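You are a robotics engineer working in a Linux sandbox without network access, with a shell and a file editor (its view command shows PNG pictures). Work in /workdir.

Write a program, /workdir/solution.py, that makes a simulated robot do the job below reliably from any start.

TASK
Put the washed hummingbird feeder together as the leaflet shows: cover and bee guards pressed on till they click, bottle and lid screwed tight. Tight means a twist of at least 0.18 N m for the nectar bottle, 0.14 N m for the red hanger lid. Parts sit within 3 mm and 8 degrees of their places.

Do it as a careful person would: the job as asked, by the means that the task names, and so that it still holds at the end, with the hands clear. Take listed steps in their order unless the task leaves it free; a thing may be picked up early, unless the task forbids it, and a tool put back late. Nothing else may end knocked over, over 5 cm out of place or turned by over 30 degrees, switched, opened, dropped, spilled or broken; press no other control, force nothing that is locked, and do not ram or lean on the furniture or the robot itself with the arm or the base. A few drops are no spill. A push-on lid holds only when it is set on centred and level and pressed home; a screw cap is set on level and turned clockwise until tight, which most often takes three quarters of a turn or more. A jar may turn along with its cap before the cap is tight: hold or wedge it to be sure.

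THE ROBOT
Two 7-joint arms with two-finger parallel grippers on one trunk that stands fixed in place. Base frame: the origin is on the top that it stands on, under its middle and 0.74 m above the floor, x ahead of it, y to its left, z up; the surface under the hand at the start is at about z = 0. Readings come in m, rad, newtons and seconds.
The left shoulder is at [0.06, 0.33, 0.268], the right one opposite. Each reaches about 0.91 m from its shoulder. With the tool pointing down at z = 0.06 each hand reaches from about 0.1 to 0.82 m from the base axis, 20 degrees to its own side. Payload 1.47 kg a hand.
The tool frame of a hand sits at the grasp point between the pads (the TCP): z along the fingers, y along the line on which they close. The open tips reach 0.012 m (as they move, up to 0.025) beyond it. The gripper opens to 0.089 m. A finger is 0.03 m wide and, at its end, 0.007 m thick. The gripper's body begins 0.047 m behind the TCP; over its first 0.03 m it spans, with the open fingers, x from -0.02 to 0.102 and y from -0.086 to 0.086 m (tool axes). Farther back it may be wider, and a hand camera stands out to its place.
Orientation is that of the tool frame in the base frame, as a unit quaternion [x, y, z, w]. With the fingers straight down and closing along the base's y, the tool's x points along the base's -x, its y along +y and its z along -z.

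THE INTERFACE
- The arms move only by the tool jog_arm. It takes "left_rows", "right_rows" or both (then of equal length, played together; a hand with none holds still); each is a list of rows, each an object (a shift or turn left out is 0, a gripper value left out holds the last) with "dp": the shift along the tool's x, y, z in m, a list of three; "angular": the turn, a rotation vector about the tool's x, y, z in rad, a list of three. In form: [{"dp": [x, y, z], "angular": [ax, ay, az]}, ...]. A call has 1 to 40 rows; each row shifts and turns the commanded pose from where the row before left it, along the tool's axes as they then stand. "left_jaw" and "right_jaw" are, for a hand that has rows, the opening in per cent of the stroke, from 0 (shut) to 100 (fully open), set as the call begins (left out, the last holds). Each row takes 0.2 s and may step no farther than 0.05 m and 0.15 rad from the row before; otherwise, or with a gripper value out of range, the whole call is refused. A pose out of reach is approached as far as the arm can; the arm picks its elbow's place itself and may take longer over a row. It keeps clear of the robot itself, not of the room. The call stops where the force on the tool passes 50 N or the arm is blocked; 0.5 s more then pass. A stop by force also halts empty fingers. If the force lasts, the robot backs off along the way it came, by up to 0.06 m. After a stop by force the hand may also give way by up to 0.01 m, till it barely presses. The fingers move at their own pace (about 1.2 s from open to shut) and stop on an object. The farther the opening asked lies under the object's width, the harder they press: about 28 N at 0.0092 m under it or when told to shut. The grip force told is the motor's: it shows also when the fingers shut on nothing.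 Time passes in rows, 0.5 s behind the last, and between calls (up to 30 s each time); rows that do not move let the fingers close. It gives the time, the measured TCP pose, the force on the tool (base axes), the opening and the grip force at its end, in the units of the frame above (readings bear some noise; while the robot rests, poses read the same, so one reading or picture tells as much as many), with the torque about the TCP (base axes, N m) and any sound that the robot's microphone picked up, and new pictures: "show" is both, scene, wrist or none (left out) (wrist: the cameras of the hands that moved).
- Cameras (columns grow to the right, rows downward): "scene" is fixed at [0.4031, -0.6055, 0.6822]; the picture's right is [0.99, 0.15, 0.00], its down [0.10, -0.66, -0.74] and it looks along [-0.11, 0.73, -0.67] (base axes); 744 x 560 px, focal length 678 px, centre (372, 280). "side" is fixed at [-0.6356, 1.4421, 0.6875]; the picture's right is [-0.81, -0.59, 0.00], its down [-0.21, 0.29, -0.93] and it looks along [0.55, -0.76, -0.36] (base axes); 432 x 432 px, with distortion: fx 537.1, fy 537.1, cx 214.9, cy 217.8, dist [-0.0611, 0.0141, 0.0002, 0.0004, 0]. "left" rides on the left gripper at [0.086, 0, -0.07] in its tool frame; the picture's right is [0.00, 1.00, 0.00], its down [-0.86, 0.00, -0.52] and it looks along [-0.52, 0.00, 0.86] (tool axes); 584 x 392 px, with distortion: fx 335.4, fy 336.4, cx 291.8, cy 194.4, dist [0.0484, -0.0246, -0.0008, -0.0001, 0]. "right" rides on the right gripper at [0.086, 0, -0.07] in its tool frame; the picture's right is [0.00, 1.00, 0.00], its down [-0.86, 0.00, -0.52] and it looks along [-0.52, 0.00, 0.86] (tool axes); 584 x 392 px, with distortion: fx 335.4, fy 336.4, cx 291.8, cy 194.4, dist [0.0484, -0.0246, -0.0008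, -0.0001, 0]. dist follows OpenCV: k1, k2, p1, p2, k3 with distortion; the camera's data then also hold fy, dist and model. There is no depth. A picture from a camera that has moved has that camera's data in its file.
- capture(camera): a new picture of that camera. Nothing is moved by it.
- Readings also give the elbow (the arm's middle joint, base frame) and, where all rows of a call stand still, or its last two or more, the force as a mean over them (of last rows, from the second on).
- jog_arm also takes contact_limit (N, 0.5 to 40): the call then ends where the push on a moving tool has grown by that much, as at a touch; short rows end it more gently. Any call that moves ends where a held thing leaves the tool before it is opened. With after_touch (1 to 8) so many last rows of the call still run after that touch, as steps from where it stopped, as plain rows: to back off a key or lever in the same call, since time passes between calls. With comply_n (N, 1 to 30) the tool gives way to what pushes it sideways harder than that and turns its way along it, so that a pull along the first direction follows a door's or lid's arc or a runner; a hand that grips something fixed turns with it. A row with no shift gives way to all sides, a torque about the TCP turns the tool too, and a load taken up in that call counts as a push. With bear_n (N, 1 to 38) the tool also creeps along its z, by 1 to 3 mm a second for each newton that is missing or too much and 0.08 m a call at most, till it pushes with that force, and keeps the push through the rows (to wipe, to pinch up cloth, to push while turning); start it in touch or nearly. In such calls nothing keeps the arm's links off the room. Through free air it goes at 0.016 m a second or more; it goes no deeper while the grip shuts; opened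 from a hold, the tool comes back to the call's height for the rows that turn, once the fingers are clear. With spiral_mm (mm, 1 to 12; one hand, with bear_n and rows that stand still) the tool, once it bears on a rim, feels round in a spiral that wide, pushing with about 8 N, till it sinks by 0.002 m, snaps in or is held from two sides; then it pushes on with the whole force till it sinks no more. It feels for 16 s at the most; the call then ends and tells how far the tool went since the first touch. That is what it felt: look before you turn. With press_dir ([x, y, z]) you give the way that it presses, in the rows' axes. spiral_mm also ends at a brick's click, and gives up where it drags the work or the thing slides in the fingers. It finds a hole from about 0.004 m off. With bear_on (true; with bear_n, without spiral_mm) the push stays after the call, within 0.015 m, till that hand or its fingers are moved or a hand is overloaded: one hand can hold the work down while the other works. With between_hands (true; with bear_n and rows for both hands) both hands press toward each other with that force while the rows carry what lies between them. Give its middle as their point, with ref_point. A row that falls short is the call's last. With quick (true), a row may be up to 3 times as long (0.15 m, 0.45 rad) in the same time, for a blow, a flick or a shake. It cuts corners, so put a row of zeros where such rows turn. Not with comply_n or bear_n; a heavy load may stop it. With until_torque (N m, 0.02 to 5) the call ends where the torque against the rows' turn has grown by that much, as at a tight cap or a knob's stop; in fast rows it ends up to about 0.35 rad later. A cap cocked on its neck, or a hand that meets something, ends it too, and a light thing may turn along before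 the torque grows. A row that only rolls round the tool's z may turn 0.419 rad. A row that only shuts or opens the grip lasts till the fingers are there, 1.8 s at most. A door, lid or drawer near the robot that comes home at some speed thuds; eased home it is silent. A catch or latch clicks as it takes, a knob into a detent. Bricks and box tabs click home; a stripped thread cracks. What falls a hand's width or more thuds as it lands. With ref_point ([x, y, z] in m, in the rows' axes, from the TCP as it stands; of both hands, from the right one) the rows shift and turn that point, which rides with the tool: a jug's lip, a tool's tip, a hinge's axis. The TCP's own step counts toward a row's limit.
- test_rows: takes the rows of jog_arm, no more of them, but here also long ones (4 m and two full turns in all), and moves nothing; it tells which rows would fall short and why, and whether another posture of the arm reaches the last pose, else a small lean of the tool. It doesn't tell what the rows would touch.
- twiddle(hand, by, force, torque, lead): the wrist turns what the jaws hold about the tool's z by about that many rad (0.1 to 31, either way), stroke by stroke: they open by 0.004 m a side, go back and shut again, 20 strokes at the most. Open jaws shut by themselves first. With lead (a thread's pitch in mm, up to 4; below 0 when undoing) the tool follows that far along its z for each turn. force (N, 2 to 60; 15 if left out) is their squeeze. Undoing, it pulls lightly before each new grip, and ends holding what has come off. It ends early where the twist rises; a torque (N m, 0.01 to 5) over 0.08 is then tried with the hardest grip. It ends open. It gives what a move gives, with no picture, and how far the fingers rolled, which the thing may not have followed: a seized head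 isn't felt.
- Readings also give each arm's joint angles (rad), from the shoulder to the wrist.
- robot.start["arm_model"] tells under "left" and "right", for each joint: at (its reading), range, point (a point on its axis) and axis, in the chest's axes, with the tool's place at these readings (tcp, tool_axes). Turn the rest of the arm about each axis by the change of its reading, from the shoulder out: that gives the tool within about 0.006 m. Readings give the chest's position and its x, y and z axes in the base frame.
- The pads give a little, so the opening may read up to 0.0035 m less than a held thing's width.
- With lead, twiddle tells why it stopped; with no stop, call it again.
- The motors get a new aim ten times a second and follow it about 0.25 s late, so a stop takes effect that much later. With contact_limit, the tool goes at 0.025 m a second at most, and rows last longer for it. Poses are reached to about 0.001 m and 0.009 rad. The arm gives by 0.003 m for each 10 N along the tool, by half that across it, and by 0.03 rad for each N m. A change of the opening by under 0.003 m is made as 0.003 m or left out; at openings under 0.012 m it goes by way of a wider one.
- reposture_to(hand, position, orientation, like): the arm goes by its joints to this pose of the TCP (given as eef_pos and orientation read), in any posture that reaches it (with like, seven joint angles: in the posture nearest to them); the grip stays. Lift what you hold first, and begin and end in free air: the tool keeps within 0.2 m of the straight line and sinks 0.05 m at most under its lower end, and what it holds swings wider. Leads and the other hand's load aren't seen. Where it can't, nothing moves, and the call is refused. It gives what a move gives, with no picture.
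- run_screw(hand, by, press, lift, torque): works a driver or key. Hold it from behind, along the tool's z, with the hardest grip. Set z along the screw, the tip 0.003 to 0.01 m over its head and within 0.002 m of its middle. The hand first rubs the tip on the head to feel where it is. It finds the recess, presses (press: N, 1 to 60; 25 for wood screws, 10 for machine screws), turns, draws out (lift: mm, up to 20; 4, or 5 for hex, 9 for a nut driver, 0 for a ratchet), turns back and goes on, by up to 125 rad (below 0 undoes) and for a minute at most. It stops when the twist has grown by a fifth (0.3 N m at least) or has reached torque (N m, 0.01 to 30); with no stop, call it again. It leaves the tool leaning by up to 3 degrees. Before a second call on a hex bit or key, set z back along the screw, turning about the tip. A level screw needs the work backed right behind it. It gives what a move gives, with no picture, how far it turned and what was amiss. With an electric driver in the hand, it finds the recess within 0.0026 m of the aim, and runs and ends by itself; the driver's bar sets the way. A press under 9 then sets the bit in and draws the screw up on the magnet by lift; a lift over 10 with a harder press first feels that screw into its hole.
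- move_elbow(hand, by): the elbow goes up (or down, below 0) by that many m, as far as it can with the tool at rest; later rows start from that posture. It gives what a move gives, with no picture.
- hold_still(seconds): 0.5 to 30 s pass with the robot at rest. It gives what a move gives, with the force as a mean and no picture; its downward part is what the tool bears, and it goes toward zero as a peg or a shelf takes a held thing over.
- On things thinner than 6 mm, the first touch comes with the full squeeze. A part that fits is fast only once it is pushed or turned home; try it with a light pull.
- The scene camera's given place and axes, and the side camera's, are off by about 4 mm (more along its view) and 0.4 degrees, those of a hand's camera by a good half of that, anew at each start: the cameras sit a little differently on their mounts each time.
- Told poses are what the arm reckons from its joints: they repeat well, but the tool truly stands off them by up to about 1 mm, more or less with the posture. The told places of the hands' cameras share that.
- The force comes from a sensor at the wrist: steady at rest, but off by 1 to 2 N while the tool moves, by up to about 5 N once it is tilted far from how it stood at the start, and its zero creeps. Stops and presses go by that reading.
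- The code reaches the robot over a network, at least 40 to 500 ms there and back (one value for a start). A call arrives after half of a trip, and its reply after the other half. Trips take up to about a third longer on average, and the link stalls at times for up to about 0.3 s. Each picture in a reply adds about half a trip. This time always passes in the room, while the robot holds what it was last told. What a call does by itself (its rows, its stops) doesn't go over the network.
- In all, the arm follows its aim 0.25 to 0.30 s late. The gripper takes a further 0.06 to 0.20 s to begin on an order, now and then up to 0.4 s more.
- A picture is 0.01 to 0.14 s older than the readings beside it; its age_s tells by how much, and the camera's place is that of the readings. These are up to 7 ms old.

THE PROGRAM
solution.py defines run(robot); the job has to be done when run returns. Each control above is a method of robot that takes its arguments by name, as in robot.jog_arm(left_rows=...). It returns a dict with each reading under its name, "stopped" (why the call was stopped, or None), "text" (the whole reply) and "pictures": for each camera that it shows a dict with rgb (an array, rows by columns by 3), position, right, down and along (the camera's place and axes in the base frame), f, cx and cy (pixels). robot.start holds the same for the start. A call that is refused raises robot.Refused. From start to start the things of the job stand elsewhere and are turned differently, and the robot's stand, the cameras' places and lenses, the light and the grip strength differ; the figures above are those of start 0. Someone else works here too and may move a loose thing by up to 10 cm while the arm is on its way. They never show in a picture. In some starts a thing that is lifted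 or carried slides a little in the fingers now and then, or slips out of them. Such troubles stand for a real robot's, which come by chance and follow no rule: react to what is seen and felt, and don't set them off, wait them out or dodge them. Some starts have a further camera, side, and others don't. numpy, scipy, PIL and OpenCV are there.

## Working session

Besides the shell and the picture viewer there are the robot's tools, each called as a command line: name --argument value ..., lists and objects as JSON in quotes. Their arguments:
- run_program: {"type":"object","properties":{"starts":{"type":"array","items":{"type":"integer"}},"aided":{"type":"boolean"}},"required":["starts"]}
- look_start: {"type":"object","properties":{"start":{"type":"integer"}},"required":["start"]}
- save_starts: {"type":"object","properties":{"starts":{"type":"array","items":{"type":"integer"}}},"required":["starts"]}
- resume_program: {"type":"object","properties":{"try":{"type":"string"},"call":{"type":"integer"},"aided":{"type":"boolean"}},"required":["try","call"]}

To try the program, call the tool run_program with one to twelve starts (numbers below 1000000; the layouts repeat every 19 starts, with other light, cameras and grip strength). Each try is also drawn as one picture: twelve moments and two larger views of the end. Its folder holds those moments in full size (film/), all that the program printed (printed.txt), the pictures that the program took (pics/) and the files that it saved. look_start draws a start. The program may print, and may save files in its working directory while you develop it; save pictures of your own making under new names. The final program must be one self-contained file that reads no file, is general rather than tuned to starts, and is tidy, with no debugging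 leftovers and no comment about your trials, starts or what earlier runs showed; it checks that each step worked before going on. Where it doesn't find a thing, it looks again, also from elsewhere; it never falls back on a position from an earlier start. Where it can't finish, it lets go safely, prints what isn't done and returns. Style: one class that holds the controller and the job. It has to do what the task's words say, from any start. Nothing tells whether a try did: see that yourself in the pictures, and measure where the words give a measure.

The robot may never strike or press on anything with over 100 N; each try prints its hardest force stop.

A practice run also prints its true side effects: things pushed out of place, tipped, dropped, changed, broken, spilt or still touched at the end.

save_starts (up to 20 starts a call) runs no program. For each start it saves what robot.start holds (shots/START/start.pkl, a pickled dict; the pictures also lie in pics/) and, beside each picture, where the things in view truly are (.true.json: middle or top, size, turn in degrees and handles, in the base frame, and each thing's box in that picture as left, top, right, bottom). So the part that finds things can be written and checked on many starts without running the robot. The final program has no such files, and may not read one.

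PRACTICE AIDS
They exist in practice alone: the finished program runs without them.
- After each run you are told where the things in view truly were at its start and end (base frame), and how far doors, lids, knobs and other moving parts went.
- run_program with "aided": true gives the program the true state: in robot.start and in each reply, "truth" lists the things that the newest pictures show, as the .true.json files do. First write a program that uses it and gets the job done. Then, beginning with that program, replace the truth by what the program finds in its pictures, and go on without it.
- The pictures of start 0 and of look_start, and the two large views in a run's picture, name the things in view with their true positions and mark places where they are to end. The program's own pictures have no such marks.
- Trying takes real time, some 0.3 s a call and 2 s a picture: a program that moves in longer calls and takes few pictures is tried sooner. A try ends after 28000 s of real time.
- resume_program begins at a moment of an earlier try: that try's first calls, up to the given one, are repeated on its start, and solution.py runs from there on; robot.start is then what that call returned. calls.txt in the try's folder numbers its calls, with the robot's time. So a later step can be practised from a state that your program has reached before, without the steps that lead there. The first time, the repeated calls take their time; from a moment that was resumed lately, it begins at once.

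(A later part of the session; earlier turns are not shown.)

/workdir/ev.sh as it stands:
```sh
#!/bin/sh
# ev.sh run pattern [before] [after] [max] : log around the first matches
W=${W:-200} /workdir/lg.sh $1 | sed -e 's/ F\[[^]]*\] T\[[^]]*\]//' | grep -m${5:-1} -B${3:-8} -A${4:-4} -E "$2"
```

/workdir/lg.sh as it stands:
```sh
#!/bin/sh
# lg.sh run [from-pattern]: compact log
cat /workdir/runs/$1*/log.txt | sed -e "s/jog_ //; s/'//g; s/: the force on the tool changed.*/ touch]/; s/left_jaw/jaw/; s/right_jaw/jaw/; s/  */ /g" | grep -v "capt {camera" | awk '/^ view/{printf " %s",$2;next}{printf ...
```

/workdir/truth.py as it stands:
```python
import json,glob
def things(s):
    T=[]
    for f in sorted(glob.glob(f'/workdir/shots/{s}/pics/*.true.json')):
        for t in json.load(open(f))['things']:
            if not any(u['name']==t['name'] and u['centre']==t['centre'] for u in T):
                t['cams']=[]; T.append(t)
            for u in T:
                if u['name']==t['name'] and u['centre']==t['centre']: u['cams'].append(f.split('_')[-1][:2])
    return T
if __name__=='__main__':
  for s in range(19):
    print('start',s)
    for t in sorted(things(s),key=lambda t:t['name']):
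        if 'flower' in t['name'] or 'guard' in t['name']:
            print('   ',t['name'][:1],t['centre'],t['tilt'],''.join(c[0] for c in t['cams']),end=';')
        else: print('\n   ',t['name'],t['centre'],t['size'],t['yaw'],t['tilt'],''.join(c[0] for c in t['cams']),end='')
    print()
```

```bash
cd /workdir && cat src/20_move.py src/15_room.py
```

```text
    # ------------------------------------------------------------------ motion

    def aim(self, hand):
        """The pose from which a tool's next rows count: the one last asked for, while that is known."""
        return self.aims.get(hand) or self.tool(hand)

    def jog(self, hand, pose=None, gap=None, step=0.03, swing=0.12, still=0, **options):
        """Move a tool straight to a pose, step by step; tell why it stopped, or None."""
        position, rotation = start = self.aim(hand)
        rows = []
        if pose is not None:
            shift, twist = pose[0] - position, rotation.T @ turn_between(rotation, pose[1])
            number = int(max(np.linalg.norm(shift) / step, np.linalg.norm(twist) / swing)) + 1
            rows = [dict(dp=((rotation @ turn(twist * k / number)).T @ shift / number).tolist(),
                         angular=(twist / number).tolist()) for k in range(number)]
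        rows += [dict(dp=[0, 0, 0])] * max(still, not rows)
        if gap is not None:
            options[hand + "_jaw"] = float(np.clip(100 * gap / STROKE, 0, 100))
        known = self.aims.pop(hand, None)
        for first in range(0, len(rows), 40):
            reply = self.call("jog_arm", **{hand + "_rows": rows[first:first + 40]}, **options)
            if reply["stopped"]:
                return reply["stopped"]
        if known and "bear_n" not in options and np.linalg.norm((pose or start)[0] - self.tool(hand)[0]) < 0.005:
            self.aims[hand] = pose or start
        return None

    def look(self, hand, pose=None, **options):
        """Move to a pose, if one is given, come to rest and take a picture."""
        self.jog(hand, pose, still=3, show="wrist", **options)
        return self.view(self.readings["pictures"][hand], hand)

    def swing(self, hand, joints):
        """Go by the joints to these angles, in shorter hops if need be; tell whether the arm got there."""
        position, rotation = pose = self.forward(hand, joints)[0]
        self.aims.pop(hand, None)
        try:
            reply = self.call("reposture_to", hand=hand, position=position.tolist(), like=joints.tolist(),
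                              orientation=Rotation.from_matrix(rotation).as_quat().tolist())
        except self.robot.Refused:
            if np.abs(joints - self.joints(hand)).max() > 0.25:
                return self.swing(hand, (self.joints(hand) + joints) / 2) and self.swing(hand, joints)
            self.jog(hand, pose, step=0.015)
            return is_close(self.tool(hand), pose, 0.015, 0.15)
        if reply["stopped"]:
            raise Setback(f"the {hand} arm was stopped on its way")
        self.aims[hand] = pose
        return True

    def align(self, hand, pose):
        """Close in on a pose from above till the tool stands right over it."""
        for above in (0.004, 0.002, 0):
            self.jog(hand, raised(pose, above), step=0.015, still=2)
            if apart(self.tool(hand)[0], pose[0]) < 0.0007:
                break
            self.aims.pop(hand, None)

    def lift(self, hand, by, **options):
        return self.jog(hand, raised(self.aim(hand), by), **options)

    def lower(self, hand, by, touch):
        """Go straight down, gently, till the tool touches with this force."""
        return self.lift(hand, -by, step=0.002, contact_limit=touch)

    # ------------------------------------------------------------------ travel

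    def postures(self, hand, poses):
        """Joint angles, one set for each pose, in which the arm is clear of the room; or None."""
        if any(np.linalg.norm(placed(pose, [0, 0, -0.247]) - self.shoulder(hand)) > 0.71 for pose in poses):
            return None
        now = self.joints(hand)
        stay = [(0, now)] * bool(np.linalg.norm(poses[0][0] - self.tool(hand)[0]) < 0.12 and abs(now[2]) < 1.6)
        for swivel, near in stay + [(swivel, None) for swivel in (0, 0.5, -0.5, 1.0, -1.0, 1.5, -1.5)]:
            found = []
            for pose in poses:
                joints = self.solve(hand, pose, swivel, found[-1] if found else near)
                if joints is None or abs(joints[5]) < 0.3 or (found and np.abs(joints - found[-1]).max() > 1.2):
                    break
                tool, arm = self.arm_balls(hand, joints)
                own = np.r_[arm, self.hand_balls(tool, STROKE)]
                if min(self.arm_room(arm), self.leeway(hand, joints, own)) < 0.012:
                    break
                found.append(joints)
            else:
                return found
        return None

    @staticmethod
    def sweep(first, second):
        """Postures close together along the way by the joints from one posture to another."""
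        length = np.abs(second - first) @ [0.7, 0.7, 0.5, 0.6, 0.25, 0.3, 0.12]
        return np.linspace(first, second, int(length / 0.025) + 2)

    def detours(self, hand, joints):
        """Postures above this one or drawn back from it."""
        position, rotation = self.forward(hand, joints)[0]
        out = azimuth(position - self.shoulder(hand))
        found = [self.solve(hand, (position + by * UP, rotation), near=joints) for by in (0.05, 0.12, 0.25)]
        for reach, height in ((0.45, 0.2), (0.3, 0.2), (0.45, 0.38), (0.36, 0.5)):
            back = self.solve(hand, (self.shoulder(hand) * [1, 1, 0] + reach * level(out) + height * UP, heading(out)))
            found.append(None if back is None else np.r_[back[:6], joints[6]])
        return [joints for joints in found if joints is not None]

    def route(self, hand, goal, avoid=None):
        """Postures through which an arm reaches a goal without touching anything, or None."""
        def room(joints):
            spare = self.passage(hand, joints)
            return spare if avoid is None else min(spare, self.between(self.robot_balls(hand, joints), avoid))

        @lru_cache(maxsize=None)
        def passable(first, second):
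            way = self.sweep(stops[first], stops[second])
            ends = [room(way[0]) if first == 0 else np.inf, room(way[-1]) if second == 1 else np.inf]
            steps = np.arange(len(way))
            needed = np.minimum(ends[0] + 0.002 * (steps - 1), ends[1] + 0.002 * (steps[::-1] - 1)).clip(max=0.02)
            return all(room(way[index]) >= needed[index] for index in np.argsort(np.abs(steps - len(way) / 2) % 4))

        stops = [self.joints(hand), goal]
        if passable(0, 1):
            return [goal]
        stops += self.detours(hand, stops[0]) + self.detours(hand, goal)
        ways = [(0, *between, 1) for length in (1, 2) for between in permutations(range(2, len(stops)), length)]
        ways.sort(key=lambda way: sum(np.linalg.norm(stops[a] - stops[b]) + 0.2 for a, b in zip(way, way[1:])))
        for way in ways:
            if all(passable(*leg) for leg in zip(way, way[1:])):
                return [stops[index] for index in way[1:]]
        return None

    def follow(self, hand, route):
        """Go through postures in hops short enough for the arm to keep to the checked way.
        With a load they are shorter still: a hand that gathers little speed throws nothing that slips."""
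        for goal in route:
            start = self.joints(hand)
            hops = int(np.abs(goal - start)[:6].max() / 1.0) + 1
            if self.held[hand]:
                way = [self.forward(hand, joints)[0][0] for joints in self.sweep(start, goal)]
                hops += int(np.linalg.norm(np.diff(way, axis=0), axis=1).sum() / 0.035)
            for joints in np.linspace(start, goal, hops + 1)[1:]:
                if not self.swing(hand, joints):
                    self.barred[hand] += [joints, goal]
                    raise Setback(f"the {hand} arm finds no way")

    def parking(self, hand, balls):
        """The route, empty if none is needed, that takes an arm well clear of these balls; or None."""
        def clear(joints):
            own = self.robot_balls(hand, joints)
            return min(self.between(own[3:], balls), 1.7 * self.between(own[:3], balls))

        now, outward, options = self.joints(hand), np.sign(self.shoulder(hand)[1]), []
        if clear(now) > 0.05:
            return []
        for angle, (reach, height) in product(range(-30, 121, 30), ((0.33, 0.3), (0.33, 0.5), (0.55, 0.45))):
            out = outward * angle * DEGREE
            spot = self.shoulder(hand) * [1, 1, 0] + reach * level(out) + height * UP
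            for joints in self.postures(hand, [(spot, heading(out))]) or ():
                joints = np.r_[joints[:6], now[6] / 2]
                if self.passage(hand, joints) > 0.025 and clear(joints) > 0.02:
                    options.append((100 * max(0.09 - clear(joints), 0) + abs(angle - 55) / 50 + height, joints))
        other = self.robot_balls(other_hand(hand))
        routes = (self.route(hand, joints, other) for _, joints in sorted(options, key=lambda option: option[0])[:5])
        return next(filter(None, routes), None)

    def plans(self, options, gap, skip=(), margin=0.001):
        """Those of these (cost, hand, tool poses) that are free and in reach, the cheapest first."""
        ranked = []
        for cost, hand, poses in options:
            hands = [self.hand_balls(pose, gap) for pose in poses]
            room = min(min(self.room(balls, skip), self.between(balls[-len(HAND):], self.stand) - 0.015)
                       for balls in hands)
            twist = np.linalg.norm(turn_between(self.tool(hand)[1], poses[0][1]))
            if room > margin:
                ranked.append((cost + 0.1 * twist + 60 * max(0.012 - room, 0) + 300 * max(-room, 0), hand, poses))
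        for _, hand, poses in sorted(ranked, key=lambda option: option[0]):
            postures = self.postures(hand, poses)
            if postures:
                yield SimpleNamespace(hand=hand, poses=poses, postures=postures)

    def choose(self, plans):
        """The first of these plans for which both arms find their ways, or None."""
        for plan in islice(plans, 20):
            hand, now = plan.hand, self.joints(plan.hand)
            plan.route = [] if np.abs(plan.postures[0] - now).max() < 0.15 else self.route(hand, plan.postures[0])
            if plan.route is None:
                continue
            stops = [now, *plan.route, *plan.postures]
            way = [joints for leg in zip(stops, stops[1:]) for joints in self.sweep(*leg)[::-2]]
            plan.parking = self.parking(other_hand(hand), np.vstack([self.robot_balls(hand, joints) for joints in way]))
            if plan.parking is not None:
                return plan
            # If the other arm cannot make way, there may be a way round it.
            other = self.robot_balls(other_hand(hand))
            if all(self.between(self.robot_balls(hand, joints), other) > 0.03 for joints in plan.postures):
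                plan.parking, plan.route = [], self.route(hand, plan.postures[0], other)
                if plan.route:
                    return plan
        return None

    def travel(self, plan):
        """Bring an arm to the first posture of a plan, once the other one is out of its way."""
        self.follow(other_hand(plan.hand), plan.parking)
        self.follow(plan.hand, plan.route)

    # --------------------------------------------------------------- clearance

    @staticmethod
    def hand_balls(tool, gap):
        finger = FINGER + [0, gap / 2, tip_depth(gap), 0]
        balls = np.r_[finger, finger * [1, -1, 1, 1], HAND]
        return np.c_[placed(tool, balls[:, :3]), balls[:, 3]]

    @staticmethod
    def part_balls(kind, pose):
        points = bulk_points(kind)
        return np.c_[placed(pose, points), np.zeros(len(points))]

    def column_balls(self, hand):
        return np.linspace([*self.shoulder(hand)[:2], 0.005, 0.064], [*self.shoulder(hand), 0.054], 10)

    def arm_balls(self, hand, joints):
        """The tool's pose at these angles, and balls round the links that move."""
        tool, points, axes = self.forward(hand, joints)
        shoulder, upper, elbow, wrist = points[1:5]
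        bulges = 0.062 * np.sign(axes[0, 2]) * axes
        fore = wrist + axes[4] * (axes[4] @ (elbow - wrist))
        middle, lower = (shoulder + upper) / 2, (fore + wrist) / 2
        centres = [shoulder + bulges[1], (shoulder + middle) / 2 + bulges[1], middle, upper,
                   elbow - bulges[3], fore - bulges[3] / 2, (fore + lower) / 2, lower,
                   (lower + wrist) / 2 - bulges[5], wrist - bulges[5], wrist, points[6] - 0.1 * tool[1][:, 2]]
        return tool, np.c_[centres, np.full(len(centres), 0.062)]

    def robot_balls(self, hand, joints=None):
        """Balls round an arm, its hand and what that holds."""
        tool, arm = self.arm_balls(hand, self.joints(hand) if joints is None else joints)
        part = self.held[hand]
        load = [self.part_balls(part.kind, chained(tool, part.in_hand))] if part else []
        return np.vstack([arm, self.hand_balls(tool, self.gap(hand)), *load])

    @staticmethod
    def between(first, second):
        """The least distance between two sets of balls."""
        return float((cdist(first[:, :3], second[:, :3]) - first[:, 3:] - second[:, 3]).min())

    def from_leaflet(self, points):
        """How far points are from the leaflet and from the wall that it stands against."""
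        if self.leaflet is None:
            return np.full(len(points), np.inf)
        local = placed(inverse(self.leaflet), points)
        front = (local + [0, LEAFLET[1], 0]) @ np.cross([1, 0, 0], SHEET)
        side = np.abs(local[:, 0]) - LEAFLET[0]
        profile = np.maximum(front, local[:, 2] - LEAFLET[2])
        sheet = np.hypot(np.maximum(side, 0), np.maximum(profile, 0)) + np.minimum(np.maximum(side, profile), 0)
        return np.minimum(sheet - 0.008, self.wall[1] - points @ self.wall[0])

    def note_leaflet(self, pose):
        """Enter the leaflet, and the wall: that is behind it, and behind the arms as they stand."""
        toward = level(azimuth(pose[1][:, 1]) - wrapped(azimuth(pose[1][:, 1]), np.pi / 2))
        rear = placed(pose, grid((-1, 1), (1,), (0,)) * LEAFLET) @ toward
        arms = np.vstack([self.robot_balls(hand) for hand in HANDS])
        self.leaflet, self.wall = pose, (toward, max(*rear, *(arms[:, :3] @ toward + arms[:, 3])))

    def from_parts(self, points, skip=()):
        """How far points are from the parts that no hand holds."""
        distances = np.full(len(points), np.inf)
        for part in self.parts:
            if part not in skip and part not in self.held.values():
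                local = (points - part.pose[0]) @ part.pose[1]
                reach = np.hypot(local[:, 0], local[:, 1])
                for radius, low, high in BULK[part.kind]:
                    beside, beyond = reach - radius, np.maximum(low - local[:, 2], local[:, 2] - high)
                    outside = np.hypot(np.maximum(beside, 0), np.maximum(beyond, 0))
                    distances = np.minimum(distances, outside + np.minimum(np.maximum(beside, beyond), 0))
        return distances

    def room(self, balls, skip=()):
        """How much room balls have from the parts, the leaflet, the wall, the robot's stand
        and, but for the small ones of the finger tips, the table."""
        table = np.where(balls[:, 3] > 0.015, balls[:, 2], np.inf)
        things = np.min([self.from_parts(balls[:, :3], skip), self.from_leaflet(balls[:, :3]), table], axis=0)
        return min((things - balls[:, 3]).min(), self.between(balls, self.stand))

    def arm_room(self, arm):
        """How much room the links have; those at the shoulder sit on the stand."""
        return min(self.room(arm[3:]), (self.from_leaflet(arm[:3, :3]) - arm[:3, 3]).min())

    def leeway(self, hand, joints, balls):
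        """How much room an arm has from itself and, as it were, from the postures that it could not reach."""
        barred = [0.1 * np.abs(joints - other)[:6].max() - 0.01 for other in self.barred[hand]]
        return min([self.between(balls[:3], balls[8:]), *barred])

    def passage(self, hand, joints):
        """How much room an arm has in this posture, from the table and from itself too."""
        balls = self.robot_balls(hand, joints)
        return min(self.arm_room(balls), (balls[:, 2] - balls[:, 3]).min(), self.leeway(hand, joints, balls))
```

```bash
cd /workdir && W=170 ./ev.sh 057_start0 "## DROP" 2 110 | cut -c1-170
```

```text
25 t45 repo l [329.8 277.7 96.2] yaw15 z[ 0.1 -0.1] gap5.2/26.0 q[ 0.19 -0.46 0. 2.9 0. 0.7 0.45] 
26 t46 l [329.8 277.6 96.1] yaw15 z[ 0.1 -0.1] gap5.2/26.8 
## DROP perch 8 0 [336.9 221.7 0. ]
 TRUE perch [338. 224. 27.] yaw 154.0 tilt 12 [-3. 57.] 
 FORGET perch [306.1 481. 0. ] r[0. 0. 0.]
 attach perch [336.9 221.7 3.5] r[0. 0. 0.] true-own [ 1.1 2.3 -6.5] yaw 154.0 tilt 12
30 t50 {jaw: 15.75} l [329.8 277.7 96.1] yaw15 z[ 0.1 -0.1] gap14.0/0.0 
31 t52 l [329.3 278. 142.5] yaw15 z[ 0.1 -0.1] gap14.0/0.0 
32 t54 {jaw: 100.0} l [329.7 277.7 143. ] yaw15 z[ 0.1 -0.1] gap88.4/0.1 
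33 t55 l [329.6 277.8 142. ] yaw15 z[ 0.1 -0.1] gap88.4/0.1  v013
 feeder perch [337.7 222.8 3.5] r[0. 0. 0.] true-own [ 0.3 1.2 -6.5] yaw 154.0 tilt 12
 NOT SEATED perch
34 t57 l [329.5 277.6 172.1] yaw15 z[ 0.1 -0.1] gap88.4/0.1  v014
 feeder perch [338. 222.6 3.5] r[0. 0. 0.] true-own [ 0. 1.4 -6.5] yaw 154.0 tilt 12
 NOT SEATED perch
35 t59 {jaw: 0.0} l [314.2 301.4 79.8] yaw15 z[0.1 0. ] gap14.4/1.4 
36 t64 {contact_limit: 6} l [314.5 301.6 33.9] yaw15 z[0.2 0. ] gap0.0/22.2 
37 t66 l [314.8 301.7 80.6] yaw15 z[ 0. -0.1] gap0.0/22.4 
38 t67 l [329.2 277.7 172. ] yaw15 z[ 0.1 -0.1] gap0.0/22.1 
39 t69 {jaw: 100.0} l [329.5 277.7 171.9] yaw15 z[ 0.1 -0.2] gap88.8/0.1 
40 t70 l [329. 277.7 201.9] yaw15 z[ 0.1 -0.2] gap88.8/0.1  v015
 feeder NONE perch [326.2 200.7 3.5] r[0. 0. 0.] true-own [ 10.8 25.3 -12.5] yaw 155.0 tilt 15
 NOT SEATED perch
41 t73 {jaw: 0.0} l [395.8 245.1 79.8] yaw15 z[ 0. -0.1] gap0.0/10.0 
42 t76 {contact_limit: 6} l [395.8 245. 55.2] yaw15 z[ 0.1 -0.2] gap0.0/22.9 ["stopped in row 15 (left hand) touch]
43 t77 l [395.3 245.5 79.3] yaw15 z[ 0.2 -0.1] gap0.0/23.2 
44 t79 l [329.1 277.8 202. ] yaw14 z[ 0.2 -0.3] gap0.0/22.7 
 FORGET perch [326.2 200.7 3.5] r[0. 0. 0.]
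## Setback in placing perch 1 of 1: the perch does not sit in its place
45 t80 {jaw: 13.5} l [329.4 277.8 202.2] yaw14 z[ 0.2 -0.3] gap12.0/0.1  v016
 NEW true perch v016 None [339.7 243.4 17.2] q0.66 s0.99 c12 blur26
47 t83 repo l [310.2 251.4 358.5] yaw-18 z[27.3 -8.7] gap12.0/0.1 q[ 0.3 -1.23 0. 2.68 0. 1.17 -0.01] 
48 t85 {jaw: 100.0} l [311. 251.3 358.2] yaw-18 z[27.3 -8.7] gap88.8/0.0 
49 t86 l [311. 251.3 358.2] yaw-18 z[27.3 -8.7] gap88.8/0.0  v017
50 t89 repo l [367.2 288.7 137.4] yaw-31 z[ -0.4 -15. ] gap88.8/0.1 q[-0.01 -0.41 -0.01 2.73 0.34 0.86 -0.77] 
51 t91 l [367.3 288.4 137.7] yaw-31 z[ -0.2 -14.9] gap88.8/0.0  v018
 measure perch [337.3 223.9 19.9] r[-14.5 0.4 -0.1] true-own [ -0.3 2.1 -28.9] yaw 155.0 tilt 15
52 t93 {jaw: 22.5} l [366.5 288.2 137.9] yaw-31 z[ -0.3 -14.3] gap20.4/0.1 
53 t95 l [366.4 286.9 63.3] yaw-31 z[ -0.3 -14.3] gap20.4/0.1  v019
54 t96 l [367.2 283.5 59.4] yaw-33 z[ -0.8 -14.2] gap20.4/0.0 
55 t97 l [368.1 283.7 58.5] yaw-33 z[ -0.8 -14.2] gap20.4/0.0 
56 t99 {contact_limit: 6} l [368.5 282.7 53.5] yaw-33 z[ -1.2 -14.3] gap20.4/0.0 ["stopped in row 4 (left hand) touch]
## Setback in placing perch 1 of 1: the fingers do not get down to the perch
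57 t100 {jaw: 36.45} l [368.5 282.6 53.5] yaw-33 z[ -1.1 -14.3] gap32.4/0.0 
58 t101 l [367.7 283.2 113.4] yaw-33 z[ -1.1 -14.3] gap32.4/0.0 
59 t102 repo l [354.5 292.6 136.9] yaw-17 z[ -0.9 -14.2] gap32.4/0.0 q[-0.04 -0.45 0.02 2.76 0.33 0.89 -0.54] 
60 t104 {jaw: 100.0} l [354.7 292.6 136.9] yaw-17 z[ -1. -14.2] gap88.8/0.1 
61 t105 l [354.7 292.6 136.9] yaw-17 z[ -1. -14.2] gap88.8/0.1  v020
 measure perch [337.5 223.8 20.2] r[-14.5 0.3 -1.9] true-own [ -0.5 2.2 -29.2] yaw 155.0 tilt 15
62 t108 {jaw: 22.5} l [355. 292.8 136.8] yaw-17 z[ -0.5 -14.1] gap19.6/0.0 
63 t110 l [354. 292. 62.2] yaw-17 z[ -0.5 -14.1] gap19.6/0.0  v021
64 t111 l [355.9 289.5 59. ] yaw-19 z[ -0.9 -14.5] gap19.6/0.1 
65 t113 {contact_limit: 6} l [355.5 284.3 36.9] yaw-19 z[ -0.9 -14.5] gap19.6/0.1 
66 t119 {jaw: 0.0} l [357.2 285.9 39. ] yaw-19 z[ -0.7 -14.1] gap10.8/28.0 
67 t120 l [357.2 285.9 39. ] yaw-19 z[ -0.7 -14.1] gap10.8/27.3  v022
 FORGET perch [337. 223.8 20.2] r[-14.5 0.5 -3.5]
## Setback in placing perch 1 of 1: the fingers did not get hold of the perch
68 t122 {jaw: 25.65} l [357. 286. 39.] yaw-19 z[ -0.7 -14. ] gap22.4/0.1 
69 t123 l [356.1 285. 96.7] yaw-19 z[ -0.9 -14.4] gap22.4/0.1  v023
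 NEW true perch v023 None [340.6 246. 18.7] q0.67 s0.99 c12 blur26
71 t127 repo l [311. 253.9 360.2] yaw-17 z[27.6 -8.2] gap22.4/0.1 q[ 0.29 -1.23 0.01 2.67 0. 1.17 -0. ] 
72 t128 {jaw: 100.0} l [311.1 253.8 359.8] yaw-17 z[27.4 -8.1] gap88.8/0.2 
73 t130 l [311.1 253.8 359.8] yaw-17 z[27.4 -8.1] gap88.8/0.1  v024
74 t133 repo l [378.7 283.4 143.3] yaw-46 z[ 1.4 -12.9] gap88.8/0.0 q[ 0.04 -0.41 -0.02 2.72 0.3 0.83 -0.97] 
75 t134 l [378.7 283.3 143.7] yaw-46 z[ 1.6 -12.8] gap88.8/0.1  v025
 measure perch [338.1 229.1 19.4] r[-11.9 -1.5 -0.5] true-own [ -1.1 1.9 -26.4] yaw 154.0 tilt 12
76 t136 {jaw: 22.5} l [377.8 281.6 143.5] yaw-46 z[ 1.4 -11.8] gap37.2/1.6 
77 t139 l [378.2 281.1 68.9] yaw-46 z[ 1.4 -11.8] gap20.0/0.0  v026
78 t140 l [379.8 277.5 64.7] yaw-48 z[ 1. -11.8] gap20.0/0.1 
79 t142 {contact_limit: 6} l [379.7 274.4 42.8] yaw-48 z[ 1. -11.8] gap20.0/0.0 
80 t148 {jaw: 0.0} l [379.8 274.5 43.9] yaw-48 z[ 1.1 -11.7] gap10.8/28.3 
81 t149 l [379.8 274.5 43.9] yaw-48 z[ 1.1 -11.7] gap10.8/28.2  v027
 FORGET perch [337.8 229.2 19.4] r[-11.9 -1.3 -2.5]
## Setback in placing perch 1 of 1: the fingers did not get hold of the perch
82 t150 {jaw: 25.65} l [379.6 274.5 42.6] yaw-48 z[ 1.1 -11.7] gap22.7/0.1 
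83 t152 l [379.7 274.2 103.5] yaw-48 z[ 1.1 -11.7] gap22.7/0.0  v028
 NEW true perch v028 None [340.6 245. 22.1] q0.68 s0.98 c12 blur26
85 t155 repo l [311.6 253.3 363.2] yaw-17 z[27.4 -8.5] gap22.7/0.1 q[ 0.29 -1.22 0. 2.66 0.01 1.17 -0.01] 
86 t157 {jaw: 100.0} l [311.5 253.3 363.2] yaw-17 z[27.3 -8.6] gap88.4/0.1 
87 t158 l [311.5 253.3 363.2] yaw-17 z[27.3 -8.6] gap88.4/0.1  v029
88 t162 repo l [367.3 295.4 141.3] yaw-31 z[ 0.6 -12.1] gap88.4/0.0 q[-0. -0.44 -0.01 2.74 0.28 0.85 -0.73] 
89 t163 l [367.2 295.4 141.3] yaw-31 z[ 0.7 -12. ] gap88.4/0.1  v030
 measure perch [337.8 233.1 19.2] r[-11.1 -0.6 -0.3] true-own [ -0.8 1.9 -24.2] yaw 151.0 tilt 11
90 t165 repo l [387.2 273.2 145.5] yaw-61 z[ 0.5 -10.9] gap88.4/0.0 q[ 0.12 -0.37 -0.05 2.67 0.24 0.83 -1.14] 
91 t166 l [387. 273.2 145.4] yaw-61 z[ 0.6 -11. ] gap88.4/0.1  v031
 measure perch [337.6 233.4 19.1] r[-10.8 -0.8 -0.3] true-own [ -0.6 1.6 -24.1] yaw 151.0 tilt 11
92 t168 {jaw: 22.5} l [387.1 273.3 145.3] yaw-61 z[ 1.2 -11. ] gap20.4/0.0 
93 t171 l [386.1 272.8 72. ] yaw-61 z[ 0.9 -10.8] gap20.4/0.0  v032
94 t172 l [387.5 269.3 67.4] yaw-63 z[ 0.4 -10.9] gap20.4/0.1 
95 t173 l [388.3 267.9 65.9] yaw-63 z[ 0.4 -10.4] gap20.4/0.1 
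96 t174 l [387.9 269.2 63.8] yaw-63 z[ 0.3 -10.9] gap20.4/0.0 
97 t176 {contact_limit: 6} l [388.8 264.9 45.7] yaw-63 z[ 0.3 -10.9] gap20.4/0.1 
98 t182 {jaw: 0.0} l [388.9 265. 45.9] yaw-63 z[ 0.5 -10.8] gap10.0/28.0 
99 t183 l [388.9 265. 45.9] yaw-63 z[ 0.5 -10.8] gap10.0/28.0  v033
 FORGET perch [337.2 233.5 19.1] r[-10.8 -0.6 -2.9]
## Setback in placing perch 1 of 1: the fingers did not get hold of the perch
100 t184 {jaw: 24.75} l [388.6 265.1 45.5] yaw-63 z[ 0.1 -10.9] gap22.0/0.2 
101 t186 l [388.2 265.2 106.8] yaw-63 z[ 0.2 -10.9] gap22.0/0.1  v034
 NEW true perch v034 None [342.2 248.1 5. ] q0.73 s1.00 c12 blur26
103 t190 repo l [312.8 256.6 346.3] yaw-16 z[27.5 -8. ] gap22.0/0.0 q[ 0.28 -1.24 0. 2.72 0. 1.14 -0.01] 
104 t192 {jaw: 100.0} l [313.1 256.2 346. ] yaw-16 z[27.7 -8. ] gap88.8/0.0 
105 t193 l [313.1 256.2 346. ] yaw-16 z[27.7 -8. ] gap88.8/0.1  v035
106 t196 repo l [369.3 286.3 134.6] yaw-30 z[-0.6 0.1] gap88.8/0.2 q[ 0.15 -0.4 -0.01 2.72 -0.01 0.83 -0.37] 
107 t198 l [369.4 286.2 135. ] yaw-30 z[-0.3 0.2] gap88.8/0.1  v036
 measure perch [339.1 236. 3.6] r[ 0.1 0.7 -0. ] true-own [-1.1 1. -0.6] yaw 150.0 tilt 0
108 t200 {jaw: 22.5} l [368.8 285.9 134.9] yaw-30 z[-0.7 0.2] gap20.4/0.1 
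109 t202 l [368.8 285.9 61.2] yaw-30 z[-0.7 0.2] gap20.4/0.0  v037
110 t203 l [368.3 286.4 57.2] yaw-30 z[-0.7 0.2] gap20.4/0.2 
111 t206 {contact_limit: 6} l [368. 286.5 34.6] yaw-30 z[-0.7 0.2] gap20.4/0.0 
112 t211 {jaw: 0.0} l [368.1 286.5 34.6] yaw-30 z[-0.6 0.3] gap8.8/27.8 
113 t212 l [368.1 286.5 34.6] yaw-30 z[-0.6 0.3] gap8.8/28.0  v038
 FORGET perch [338.8 236.3 3.6] r[ 0.1 0.7 -0. ]
## Setback in placing perch 1 of 1: the fingers did not get hold of the perch
```

```bash
cd /workdir && cat off.py dev.py | head -120; W=170 ./ev.sh 055_start208 "NOT SEATED" 14 26 | cut -c1-170; ls runs/055_start208 | head -40 | tr '\n' ' '
```

```text
import pickle,sys
exec(open('/workdir/devlib.py').read())
from truth import things
class Fake:
    class Refused(Exception): pass
    def __init__(s,n): s.start=pickle.load(open(f'/workdir/shots/{n}/start.pkl','rb'))
def job(n,cls=None):
    j=(cls or Dev)(Fake(n)); j.truth=things(n); return j
STARTS=list(range(19))+[19,23,27,42,1003]

def state(path,cls=None):
    d=pickle.load(open(path,'rb')); j=job(0,cls); vars(j).update(d); j.numbers=count(1000); return j


# ===================================================================== DEV ONLY
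import os, pickle, time, sys, traceback
np.set_printoptions(suppress=True, precision=4, linewidth=200)
_LOG = open('log.txt', 'w') if os.path.basename(os.getcwd()) != 'workdir' and os.path.exists('.link') else sys.stdout
def log(*a):
    _LOG.write(' '.join(map(str, a)) + '\n'); _LOG.flush()
NAMES = dict(basin='nectar basin', perch='green perch ring', cover='red basin cover', flower='white feeder flower', guard='yellow bee guard', seal='black seal ring', bottle='nectar bottle', lid='red hanger lid')
def mm(v): return np.round(np.asarray(v) * 1e3, 1)
def dg(v): return np.round(np.degrees(v), 1)
def pp(pose): return f"{mm(pose[0])} r{dg(Rotation.from_matrix(pose[1]).as_rotvec())}"
class Dev(FeederJob):
    n = 0; nv = 0; truth = None
    def call(self, control, **a):
        try:
            r = super().call(control, **a)
        except self.robot.Refused as e:
            log('REFUSED', control, str(e)[:300], np.round(a.get('like', 0), 2), np.round(a.get('position', 0), 3)); raise
        if control != 'test_rows': self.n += 1
        if r.get('truth'): self.truth = r['truth']
        hs = [a['hand']] if 'hand' in a else [h for h in HANDS if h + '_rows' in a]
        extra = [l[:260] for l in r['text'].split('\n') if not l.startswith(('left_', 'right_', 'chest', 'time:')) and 'joints allow' not in l]
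        opt = {k: (round(v, 2) if isinstance(v, float) else v) for k, v in a.items() if k not in ('hand', 'left_rows', 'right_rows', 'position', 'orientation', 'like', 'show')}
        s = f"{self.n} t{self.readings['time']:.0f} {control[:4]} {opt or ''}"
        for h in hs if 'time' in r else []:
            p, R = self.tool(h)
            s += f" {h[0]} {mm(p)} yaw{dg(azimuth(-R[:,1])-np.pi/2):.0f} z{dg(R[:2,2])} F{r[h+'_contact_force']} T{r[h+'_wrist_torque']} gap{r[h+'_finger_gap']*1e3:.1f}/{r[h+'_grip_force']}"
            if control == 'reposture_to': s += f" q{np.round(self.joints(h),2)}"
        log(s, extra or '')
        return r
    def view(self, picture, hand=None):
        v = super().view(picture, hand); self.nv += 1; v.name = f'v{self.nv:03d}'
        if _LOG is not sys.stdout:
            d = dict(vars(v)); d['rgb'] = None; d['truth'] = self.truth; d['call'] = self.n
            pickle.dump(d, open(v.name + '.pkl', 'wb')); cv2.imwrite(v.name + '.png', np.asarray(picture['rgb'])[..., ::-1])
            log('   view', v.name)
        return v
    def true(self, kind, near=None):
        T = [t for t in self.truth if t['name'] == NAMES[kind]]
        if near is not None: T.sort(key=lambda t: apart(t['centre'], near))
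        return T
    def true_pose(self, t):
        c = np.array(t['centre'], float)
        if 'bottle' in t['name'] and t['tilt'] > 45:
            ax = -level(t['yaw'] * DEGREE); return c - .056 * ax, turn(np.cross(UP, ax) * np.pi / 2)
        return np.array([c[0], c[1], max(0, t['foot_top_z'][0])]), turn(t['yaw'] * DEGREE * UP)
    def tell(self, *kinds):
        self.call('capture', camera='scene')
        for k in kinds:
            for t in self.true(k): log('   TRUE', k, mm(t['centre']), 'yaw', t['yaw'], 'tilt', t['tilt'], mm(t['foot_top_z']), {a: b for a, b in t.items() if a not in ('name', 'centre', 'yaw', 'tilt', 'foot_top_z', 'size', 'box')} or '')
def load_view(path):
    d = pickle.load(open(path + '.pkl', 'rb')); d['rgb'] = cv2.imread(path + '.png')[..., ::-1].astype(np.float32)
    return SimpleNamespace(**d)
60 t120 repo l [299.7 255.7 115.9] yaw62 z[1.7 1.8] gap5.2/26.8 q[ 1.08 -0.88 -0.82 2.9 -0.76 1.05 1.99] 
61 t121 repo l [269.8 228.3 96.6] yaw60 z[0.2 0.1] gap5.2/25.9 q[ 1.25 -0.97 -0.94 2.96 -0.86 1.08 2.13] 
62 t122 l [269.8 228.5 96.4] yaw60 z[0.2 0.1] gap5.2/26.7  v022
 inhand perch d [ 0.1 -0. 0.1] [-0. -0. 0.] q0.65 seen0.37
 hold perch [321.1 201.1 64.8] r[ 0.1 -0.2 0.3] true-own [-1.1 -1.1 -2.8] yaw -122.0 tilt 0
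 feeder basin [321.5 200.8 0. ] r[-0. -0. -0.] true-own [-1.5 -0.8 0. ] yaw -115.0 tilt 0
63 t125 l [270.1 229.1 69.7] yaw60 z[0.3 0. ] gap5.2/26.3 
64 t127 {contact_limit: 2.5} l [270.6 228.4 55. ] yaw60 z[0.3 0. ] gap5.2/26.4 ["stopped in row 10 (left hand) touch]
65 t129 {jaw: 15.75} l [270.6 228.4 54.9] yaw60 z[0.3 0. ] gap14.0/0.2 
 attach perch [321.5 200.8 3.5] r[0. 0. 0.3] true-own [-1.5 -0.8 -6.5] yaw -121.0 tilt 6
66 t131 l [270.9 228.1 142.5] yaw60 z[0.3 0. ] gap14.0/0.1 
67 t132 {jaw: 100.0} l [271.1 228.1 142.5] yaw60 z[0.3 0. ] gap88.8/0.1 
68 t134 l [271.1 228.1 142.5] yaw60 z[0.3 0. ] gap88.8/0.0  v023
 feeder perch [321.9 200.5 3.5] r[0. 0. 0.3] true-own [-1.9 -0.5 -6.5] yaw -121.0 tilt 6
 NOT SEATED perch
69 t136 l [271. 228.1 172.1] yaw60 z[0.3 0. ] gap88.8/0.0  v024
 feeder perch [321.8 200.7 3.5] r[0. 0. 0.3] true-own [-1.8 -0.7 -6.5] yaw -121.0 tilt 6
 NOT SEATED perch
70 t139 l [271. 228. 201.8] yaw60 z[0.3 0. ] gap88.8/0.1  v025
 feeder perch [321.9 200.6 3.5] r[0. 0. 0.3] true-own [-1.9 -0.6 -6.5] yaw -121.0 tilt 6
 NOT SEATED perch
 FORGET perch [321.9 200.6 3.5] r[0. 0. 0.3]
## Setback in placing perch 1 of 1: the perch does not sit in its place
71 t142 {jaw: 38.25} r [ 225.1 -615.9 300.1] yaw-83 z[-0.1 -0.1] gap34.1/0.0  v026
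 NEW true perch v026 None [324.2 204.3 5. ] q0.66 s0.70 c16 blur20
 NEW FALSE flower v026 None [ 506.4 -198.9 5. ] q0.71 s1.00 c66 blur20
73 t147 repo l [296.7 217.1 345.9] yaw-26 z[ 25.8 -12.5] gap88.8/0.0 q[ 0.44 -1.24 0. 2.72 0.01 1.14 -0.01] 
74 t149 l [296.7 217.1 345.7] yaw-25 z[ 25.7 -12.5] gap88.8/0.0  v027 v028
76 t154 repo l [296.3 217.2 396. ] yaw-25 z[ 25.8 -12.5] gap88.8/0.1 q[ 0.44 -1.17 0. 2.55 0.01 1.24 -0.01] 
77 t156 repo l [241.9 423.2 343.8] yaw-25 z[10.5 -5. ] gap88.8/0.0 q[-0.33 -1.08 -0.18 2.5 -0. 1.58 -0.86] 
78 t157 repo l [ 79.3 462.2 322.4] yaw-28 z[ 10.7 -18.8] gap88.8/0.1 q[-1.07 -1. -0.36 2.45 -0.01 1.92 -1.69] 
79 t159 repo l [ 0.1 361.7 336.3] yaw-28 z[ 35.8 -18.8] gap88.8/0.1 q[-1.83 -0.93 -0.55 2.41 0. 2.26 -2.51] 
80 t160 l [ -0.1 361.7 336.4] yaw-28 z[ 35.7 -19.2] gap88.8/0.0  v029
 FORGET flower [252.4 41.2 0. ] r[ 0. 0. 73.8] v030
 NEW true flower v030 None [252.8 42.4 5. ] q1.00 s1.00 c147 blur19
82 t167 repo r [ 419.7 -473.3 315.7] yaw-33 z[13.5 -5.7] gap34.1/0.1 q[-0.39 -0.52 0.01 2.35 -0. 1.05 0.21] 
83 t169 repo r [ 477.3 -206.9 346.3] yaw16 z[27.6 7.8] gap34.1/0.0 q[ 0.28 -0.54 0.01 2.4 0. 0.75 0. ] 
84 t170 {jaw: 100.0} r [ 477.3 -207.2 346.3] yaw16 z[27.6 7.8] gap88.8/0.0 
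85 t172 r [ 477.3 -207.2 346.3] yaw16 z[27.6 7.8] gap88.8/0.0  v031 v032
87 t179 repo l [ 98.9 449.8 405.8] yaw23 z[26.2 11.1] gap88.8/0.0 q[-2.48 -1.2 -0.03 2.37 0.52 2.18 -1.82] 
88 t180 repo l [ 97.9 450.1 355.8] yaw23 z[26.4 11.2] gap88.8/0.0 q[-2.45 -1.3 -0.04 2.55 0.5 2.1 -1.84] 
calls.txt film film.png log.txt pics printed.txt solution.py state070.pkl state1111.pkl state221.pkl state223.pkl state390.pkl state540.pkl state703.pkl state845.pkl state987.pkl v001.pkl v001.png v002.pkl v002.png v003.pkl v003.png v004.pkl v004.png v005.pkl v005.png v006.pkl v006.png v007.pkl v007.png v008.pkl v008.png v009.pkl v009.png v010.pkl v010.png v011.pkl v011.png v012.pkl v012.png 
```

```bash
cd /workdir && sed -n 1,230p src/30_see.py
```

```text
    # ----------------------------------------------------------------- cameras

    def view(self, picture, hand=None):
        """A picture with its camera's pose, and a mask of what the own fingers hide."""
        axes = np.array([picture["right"], picture["down"], picture["along"]], float).T
        view = SimpleNamespace(
            rgb=np.asarray(picture["rgb"], np.float32), hand=hand,
            camera=(np.array(picture["position"], float), Rotation.from_matrix(axes).as_matrix()),
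            focal=np.array([picture["f"], picture.get("fy", picture["f"])]),
            centre=np.array([picture["cx"], picture["cy"]]),
            lens=np.array(picture.get("dist", np.zeros(5)), float))
        view.hidden = np.zeros(view.rgb.shape[:2], np.uint8)
        if hand:
            view.tool = self.tool(hand)[0], view.camera[1] @ MOUNT[1].T
            view.gap = self.gap(hand)
            view.camera = chained(view.tool, self.mounts[hand])
            for side in (1, -1):
                pad = np.array([0, view.gap / 2, tip_depth(view.gap)])
                for box in (grid((-0.016, 0.016), (0, 0.009), (0, -0.06)),
                            grid((-0.016, 0.016), (0, 0.016), (-0.015, -0.06)),
                            np.r_[grid((-0.02, 0.02), (0, 0.02), (-0.03,)), grid((-0.02, 0.02), (0, 0.05), (-0.06,))]):
                    self.hide(view, placed(view.tool, (box + pad) * [1, side, 1]))
        return view

    def hide(self, view, points):
        """Mask the part of a picture that a convex solid covers."""
        pixels = self.project(view, points)
        pixels = pixels[np.isfinite(pixels).all(axis=1)]
        if len(pixels) > 2:
            corners = cv2.convexHull(np.round(pixels).astype(np.int32))
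            cv2.fillConvexPoly(view.hidden, corners, 1)
            cv2.polylines(view.hidden, [corners], True, 1, 5)

    def without(self, view, parts):
        """A picture with these parts masked as well."""
        bare = SimpleNamespace(**{**vars(view), "hidden": view.hidden.copy()})
        for part in parts:
            self.hide(bare, placed(part.pose, bulk_points(part.kind)))
        return bare

    @staticmethod
    def project(view, points):
        """The pixels of points; not a number for points behind the camera."""
        x, y, z = np.moveaxis((np.asarray(points) - view.camera[0]) @ view.camera[1], -1, 0)
        z = np.where(z > 0.01, z, np.nan)
        x, y = x / z, y / z
        square = np.minimum(x * x + y * y, 1.5)
        k1, k2, p1, p2, k3 = view.lens
        stretch = 1 + square * (k1 + square * (k2 + square * k3))
        return view.centre + view.focal * np.stack([
            x * stretch + 2 * p1 * x * y + p2 * (square + 2 * x * x),
            y * stretch + 2 * p2 * x * y + p1 * (square + 2 * y * y)], axis=-1)

    @staticmethod
    def unproject(view, pixels, height):
        """Where the rays through pixels meet the level plane at this height."""
        matrix = np.r_[np.c_[np.diag(view.focal), view.centre], [UP]]
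        flat = cv2.undistortPoints(np.array(pixels, float).reshape(-1, 1, 2), matrix, view.lens)[:, 0]
        rays = np.c_[flat, np.ones(len(flat))] @ view.camera[1].T
        return view.camera[0] + rays * ((height - view.camera[0][2]) / rays[:, 2])[:, None]

    @staticmethod
    def sample(image, pixels):
        pixels = np.nan_to_num(pixels, nan=-9.0)
        return map_coordinates(image, [pixels[..., 1], pixels[..., 0]], order=1, mode="nearest")

    def shows(self, view, pixels):
        """Which pixels lie in the picture and are not masked."""
        pixels = np.nan_to_num(pixels, nan=-9.0)
        inside = ((pixels > 3) & (pixels < np.array(view.hidden.shape[::-1]) - 4)).all(axis=-1)
        return inside & (self.sample(view.hidden, pixels) == 0)

    # ---------------------------------------------------------------- outlines

    def contour(self, view, points):
        """Points along the outline of a convex solid, their outward normals in the
        picture, and a function that tells how far outside it any pixels lie."""
        pixels = self.project(view, points)
        if not np.isfinite(pixels).all():
            return np.zeros((0, 3)), np.zeros((0, 2)), lambda others: np.full(len(others), np.inf)
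        first = cv2.convexHull(pixels.astype(np.float32), returnPoints=False)[:, 0]
        second = np.roll(first, -1)
        sides = pixels[second] - pixels[first]
        lengths = np.linalg.norm(sides, axis=1) + 1e-9
        normals = sides[:, ::-1] * [1, -1] / lengths[:, None]
        normals *= np.sign(np.sum(normals * (pixels[first] - pixels.mean(axis=0)), axis=1))[:, None]
        ends = np.cumsum(lengths)
        along = np.linspace(0, ends[-1], int(np.clip(ends[-1] / 3, 20, 160)), endpoint=False)
        side = np.searchsorted(ends, along)
        share = ((ends[side] - along) / lengths[side])[:, None]
        offsets = np.sum(normals * pixels[first], axis=1)
        return (points[first[side]] * share + points[second[side]] * (1 - share), normals[side],
                lambda others: (others @ normals.T - offsets).max(axis=1))

    def outline(self, view, kind, pose):
        """The points where a part borders on its ground, and normals that leave the part."""
        looks, found = LOOKS[kind], []
        for name, sign in (("solids", 1), ("holes", -1)):
            contours = [self.contour(view, placed(pose, points)) for points in looks.get(name, ())]
            for own in contours:
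                pixels = self.project(view, own[0])
                bare = np.ones(len(pixels), bool)
                for other in contours:
                    if other is not own:
                        bare &= sign * other[2](pixels) > -0.1
                found.append((own[0][bare], sign * own[1][bare]))
        for points, sign in looks.get("rims", ()):
            own = self.contour(view, placed(pose, points))
            found.append((own[0], sign * own[1]))
        points, normals = (np.vstack(column) for column in zip(*found))
        return points, normals

    def edges(self, image, pixels, normals, reach):
        """How far along each normal the image falls most steeply, and how steeply."""
        steps = np.arange(-reach - 1.5, reach + 1.6, 0.5)
        line = pixels[:, None] + steps[:, None] * normals[:, None]
        across = normals[:, None, ::-1] * [0.8, -0.8]
        profile = sum(self.sample(image, line + k * across) for k in (-1, 0, 1)) / 3
        fall = np.maximum(profile[:, :-3] + profile[:, 1:-2] - profile[:, 2:-1] - profile[:, 3:], 0) / 2
        steps = steps[1:-2] + 0.25
        best = np.argmax((fall * np.exp(-0.5 * (steps / reach) ** 2))[:, 1:-1], axis=1) + 1
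        before, peak, after = (fall[np.arange(len(pixels)), best + k] for k in (-1, 0, 1))
        between = np.clip(0.5 * (before - after) / np.minimum(before - 2 * peak + after, -1e-6), -1, 1)
        return steps[best] + 0.5 * between, peak

    def match(self, view, image, outline, pose, spread, reach, contrast=6.0, grain=1.0):
        """Shift and turn a pose till its outline lies on the edges of the image.

        spread tells how far it may be off along and about the base axes, reach how
        far the edges may lie, in grains of so many pixels. The result holds the
        pose, the share of the outline that is in sight and the share of that which
        lies on an edge.
        """
        spread, moved = np.array(spread, float), np.zeros(6)
        result = SimpleNamespace(pose=pose, seen=0.0, quality=0.0, contrast=0.0)
        for radius in (reach, max(reach * 0.6, 2), max(reach * 0.3, 2), 2, 1.5):
            points, normals = outline(pose)
            pixels = self.project(view, points)
            shown = self.shows(view, pixels)
            if shown.sum() < 8:
                return result
            points, normals, pixels = points[shown], normals[shown], pixels[shown]
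            offsets, strength = self.edges(image, pixels, grain * normals, radius)
            motions = [*np.eye(3), *(np.cross(axis, points - pose[0]) for axis in np.eye(3))]
            slopes = np.array([np.sum((self.project(view, points + 1e-4 * motion) - pixels) * normals, axis=1)
                               for motion in motions]).T * 1e4 * spread / grain
            step = np.zeros(6)
            for width in np.geomspace(radius, max(0.4, radius / 5), 6):
                weights = np.clip(strength / (2 * contrast), 0, 1) ** 2 / (1 + ((offsets - slopes @ step) / width) ** 2)
                weighted = slopes.T * weights
                step = np.linalg.solve(weighted @ slopes + 2 * np.eye(6), weighted @ offsets - 2 * moved)
            moved += step
            pose = pose[0] + (step * spread)[:3], turn((step * spread)[3:]) @ pose[1]
        good = (np.abs(offsets - slopes @ step) < 1.0) & (strength > contrast)
        return SimpleNamespace(pose=pose, seen=shown.mean(), quality=good.mean(), contrast=np.median(strength))

    def fit(self, view, kind, pose, within=0.004, spread=None):
        """Match a part of this kind that lies within some distance of a pose."""
        if spread is None:
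            spread = [0.02, 0.02, 0, 0, 0, 0.5 if kind == "flower" or abs(pose[1][2, 2]) < 0.99 else 0]
        scale = view.focal[0] / np.linalg.norm(middle(pose, kind) - view.camera[0])
        grain = max(1.0, 0.0005 * scale)
        return self.match(view, view.rgb @ np.float32(LOOKS[kind]["colour"]), lambda at: self.outline(view, kind, at),
                          pose, spread, max(2.5, within * scale / grain), LOOKS[kind].get("contrast", 6), grain)

    def darkness(self, view, kind, pose):
        """How much darker than its rim the bore is that a part in this pose shows; 0 if it shows none."""
        toward = (view.camera[0] - pose[0]) @ pose[1][:, 2] / np.linalg.norm(view.camera[0] - pose[0])
        for radius, height, side in LOOKS[kind].get("bores", ()):
            if side * toward > 0.3:
                points = placed(pose, rings((0.55 * radius, height), (radius + 1.7, height), points=12))
                bore, rim = np.split(self.sample(view.rgb[..., 1], self.project(view, points)) + 1, 2)
                return max(1 - np.percentile(bore, 70) / np.percentile(rim, 20), -0.2)
        return 0.0

    def calibrate(self, view):
        """The camera's true place on its hand as the open fingers show it, and the match's quality."""
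        bare = SimpleNamespace(**{**vars(view), "hidden": 0 * view.hidden, "camera": MOUNT})
        pad = np.array([0, view.gap / 2, tip_depth(view.gap)])
        sides = [(side, (np.linspace(*edge) + pad) * [1, side, 1]) for side in (1, -1) for edge in FINGER_EDGES]

        def outline(pose):
            normals = []
            for side, points in sides:
                pixels = self.project(bare, placed(pose, np.r_[points, [(pad + [0, 0.004, -0.01]) * [1, side, 1]]]))
                normal = (pixels[-2] - pixels[0])[::-1] * [1, -1]
                normal *= np.sign(normal @ (pixels[0] - pixels[-1])) / np.linalg.norm(normal)
                normals += [normal] * len(points)
            return placed(pose, np.vstack([points for _, points in sides])), np.array(normals)

        black = -16 * np.sqrt(view.rgb.mean(axis=2))
        found = max((self.match(bare, black, outline, (shift, np.eye(3)), [0.01] * 3 + [0.008] * 3, 14)
                     for shift in grid((-0.003, 0.003), (-0.003, 0.003), (0,))), key=lambda match: match.quality)
        return chained(inverse(found.pose), MOUNT), found.quality

    def port_marks(self, view, pose, tops=PORTS):
        """Correct the cover's pose by the dark holes in its ports; None if too few show."""
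        scale = view.focal[0] / np.linalg.norm(placed(pose, tops).mean(axis=0) - view.camera[0])
        red = view.rgb[..., 0]
        disc = cv2.getStructuringElement(cv2.MORPH_ELLIPSE, (int(0.004 * scale) | 1,) * 2)
        pits = cv2.morphologyEx(red, cv2.MORPH_BLACKHAT, disc)
        smooth = cv2.GaussianBlur(pits, (0, 0), 0.0007 * scale) * (1 - view.hidden)
        trials = [(pose[0] + shift, pose[1] @ turn(angle * UP))
                  for angle in np.arange(-45, 45, 1.0) * DEGREE
                  for shift in grid((-0.001, 0, 0.001), (-0.001, 0, 0.001), (0,))]
        pixels = self.project(view, np.array([placed(trial, tops) for trial in trials]))
        pose = trials[int(np.argmax((np.sqrt(self.sample(smooth, pixels)) * self.shows(view, pixels)).sum(axis=1)))]
        size = int(0.0022 * scale) + 1
        window = np.stack(np.meshgrid(*[np.arange(-size, size + 0.1, 0.5)] * 2), axis=-1).reshape(-1, 2)
        marks = {}
        for index, top in enumerate(placed(pose, tops)):
            pixel = self.project(view, top)
            if not self.shows(view, pixel + window).all():
                continue
            depths = self.sample(smooth, pixel + window)
            if depths.max() > 18:
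                pixels = pixel + window[np.argmax(depths)] + window
                weights = np.maximum(self.sample(pits, pixels) - 0.5 * depths.max(), 0) + 1e-9
                mark = self.unproject(view, weights @ pixels / weights.sum(), top[2])[0]
                if apart(mark, top) < 0.0015:
                    marks[index] = mark
        if len(marks) < 2:
            return None
        seen, model = np.array(list(marks.values())), placed(pose, tops[list(marks)])
        arms, targets = model - model.mean(axis=0), seen - seen.mean(axis=0)
        twist = turn(np.arctan2(np.cross(arms, targets)[:, 2].sum(), np.sum(arms * targets)) * UP)
        pose = seen.mean(axis=0) + twist @ (pose[0] - model.mean(axis=0)), twist @ pose[1]
        return SimpleNamespace(pose=pose, marks=marks,
                               error=np.abs(placed(pose, tops[list(marks)]) - seen).max())
```

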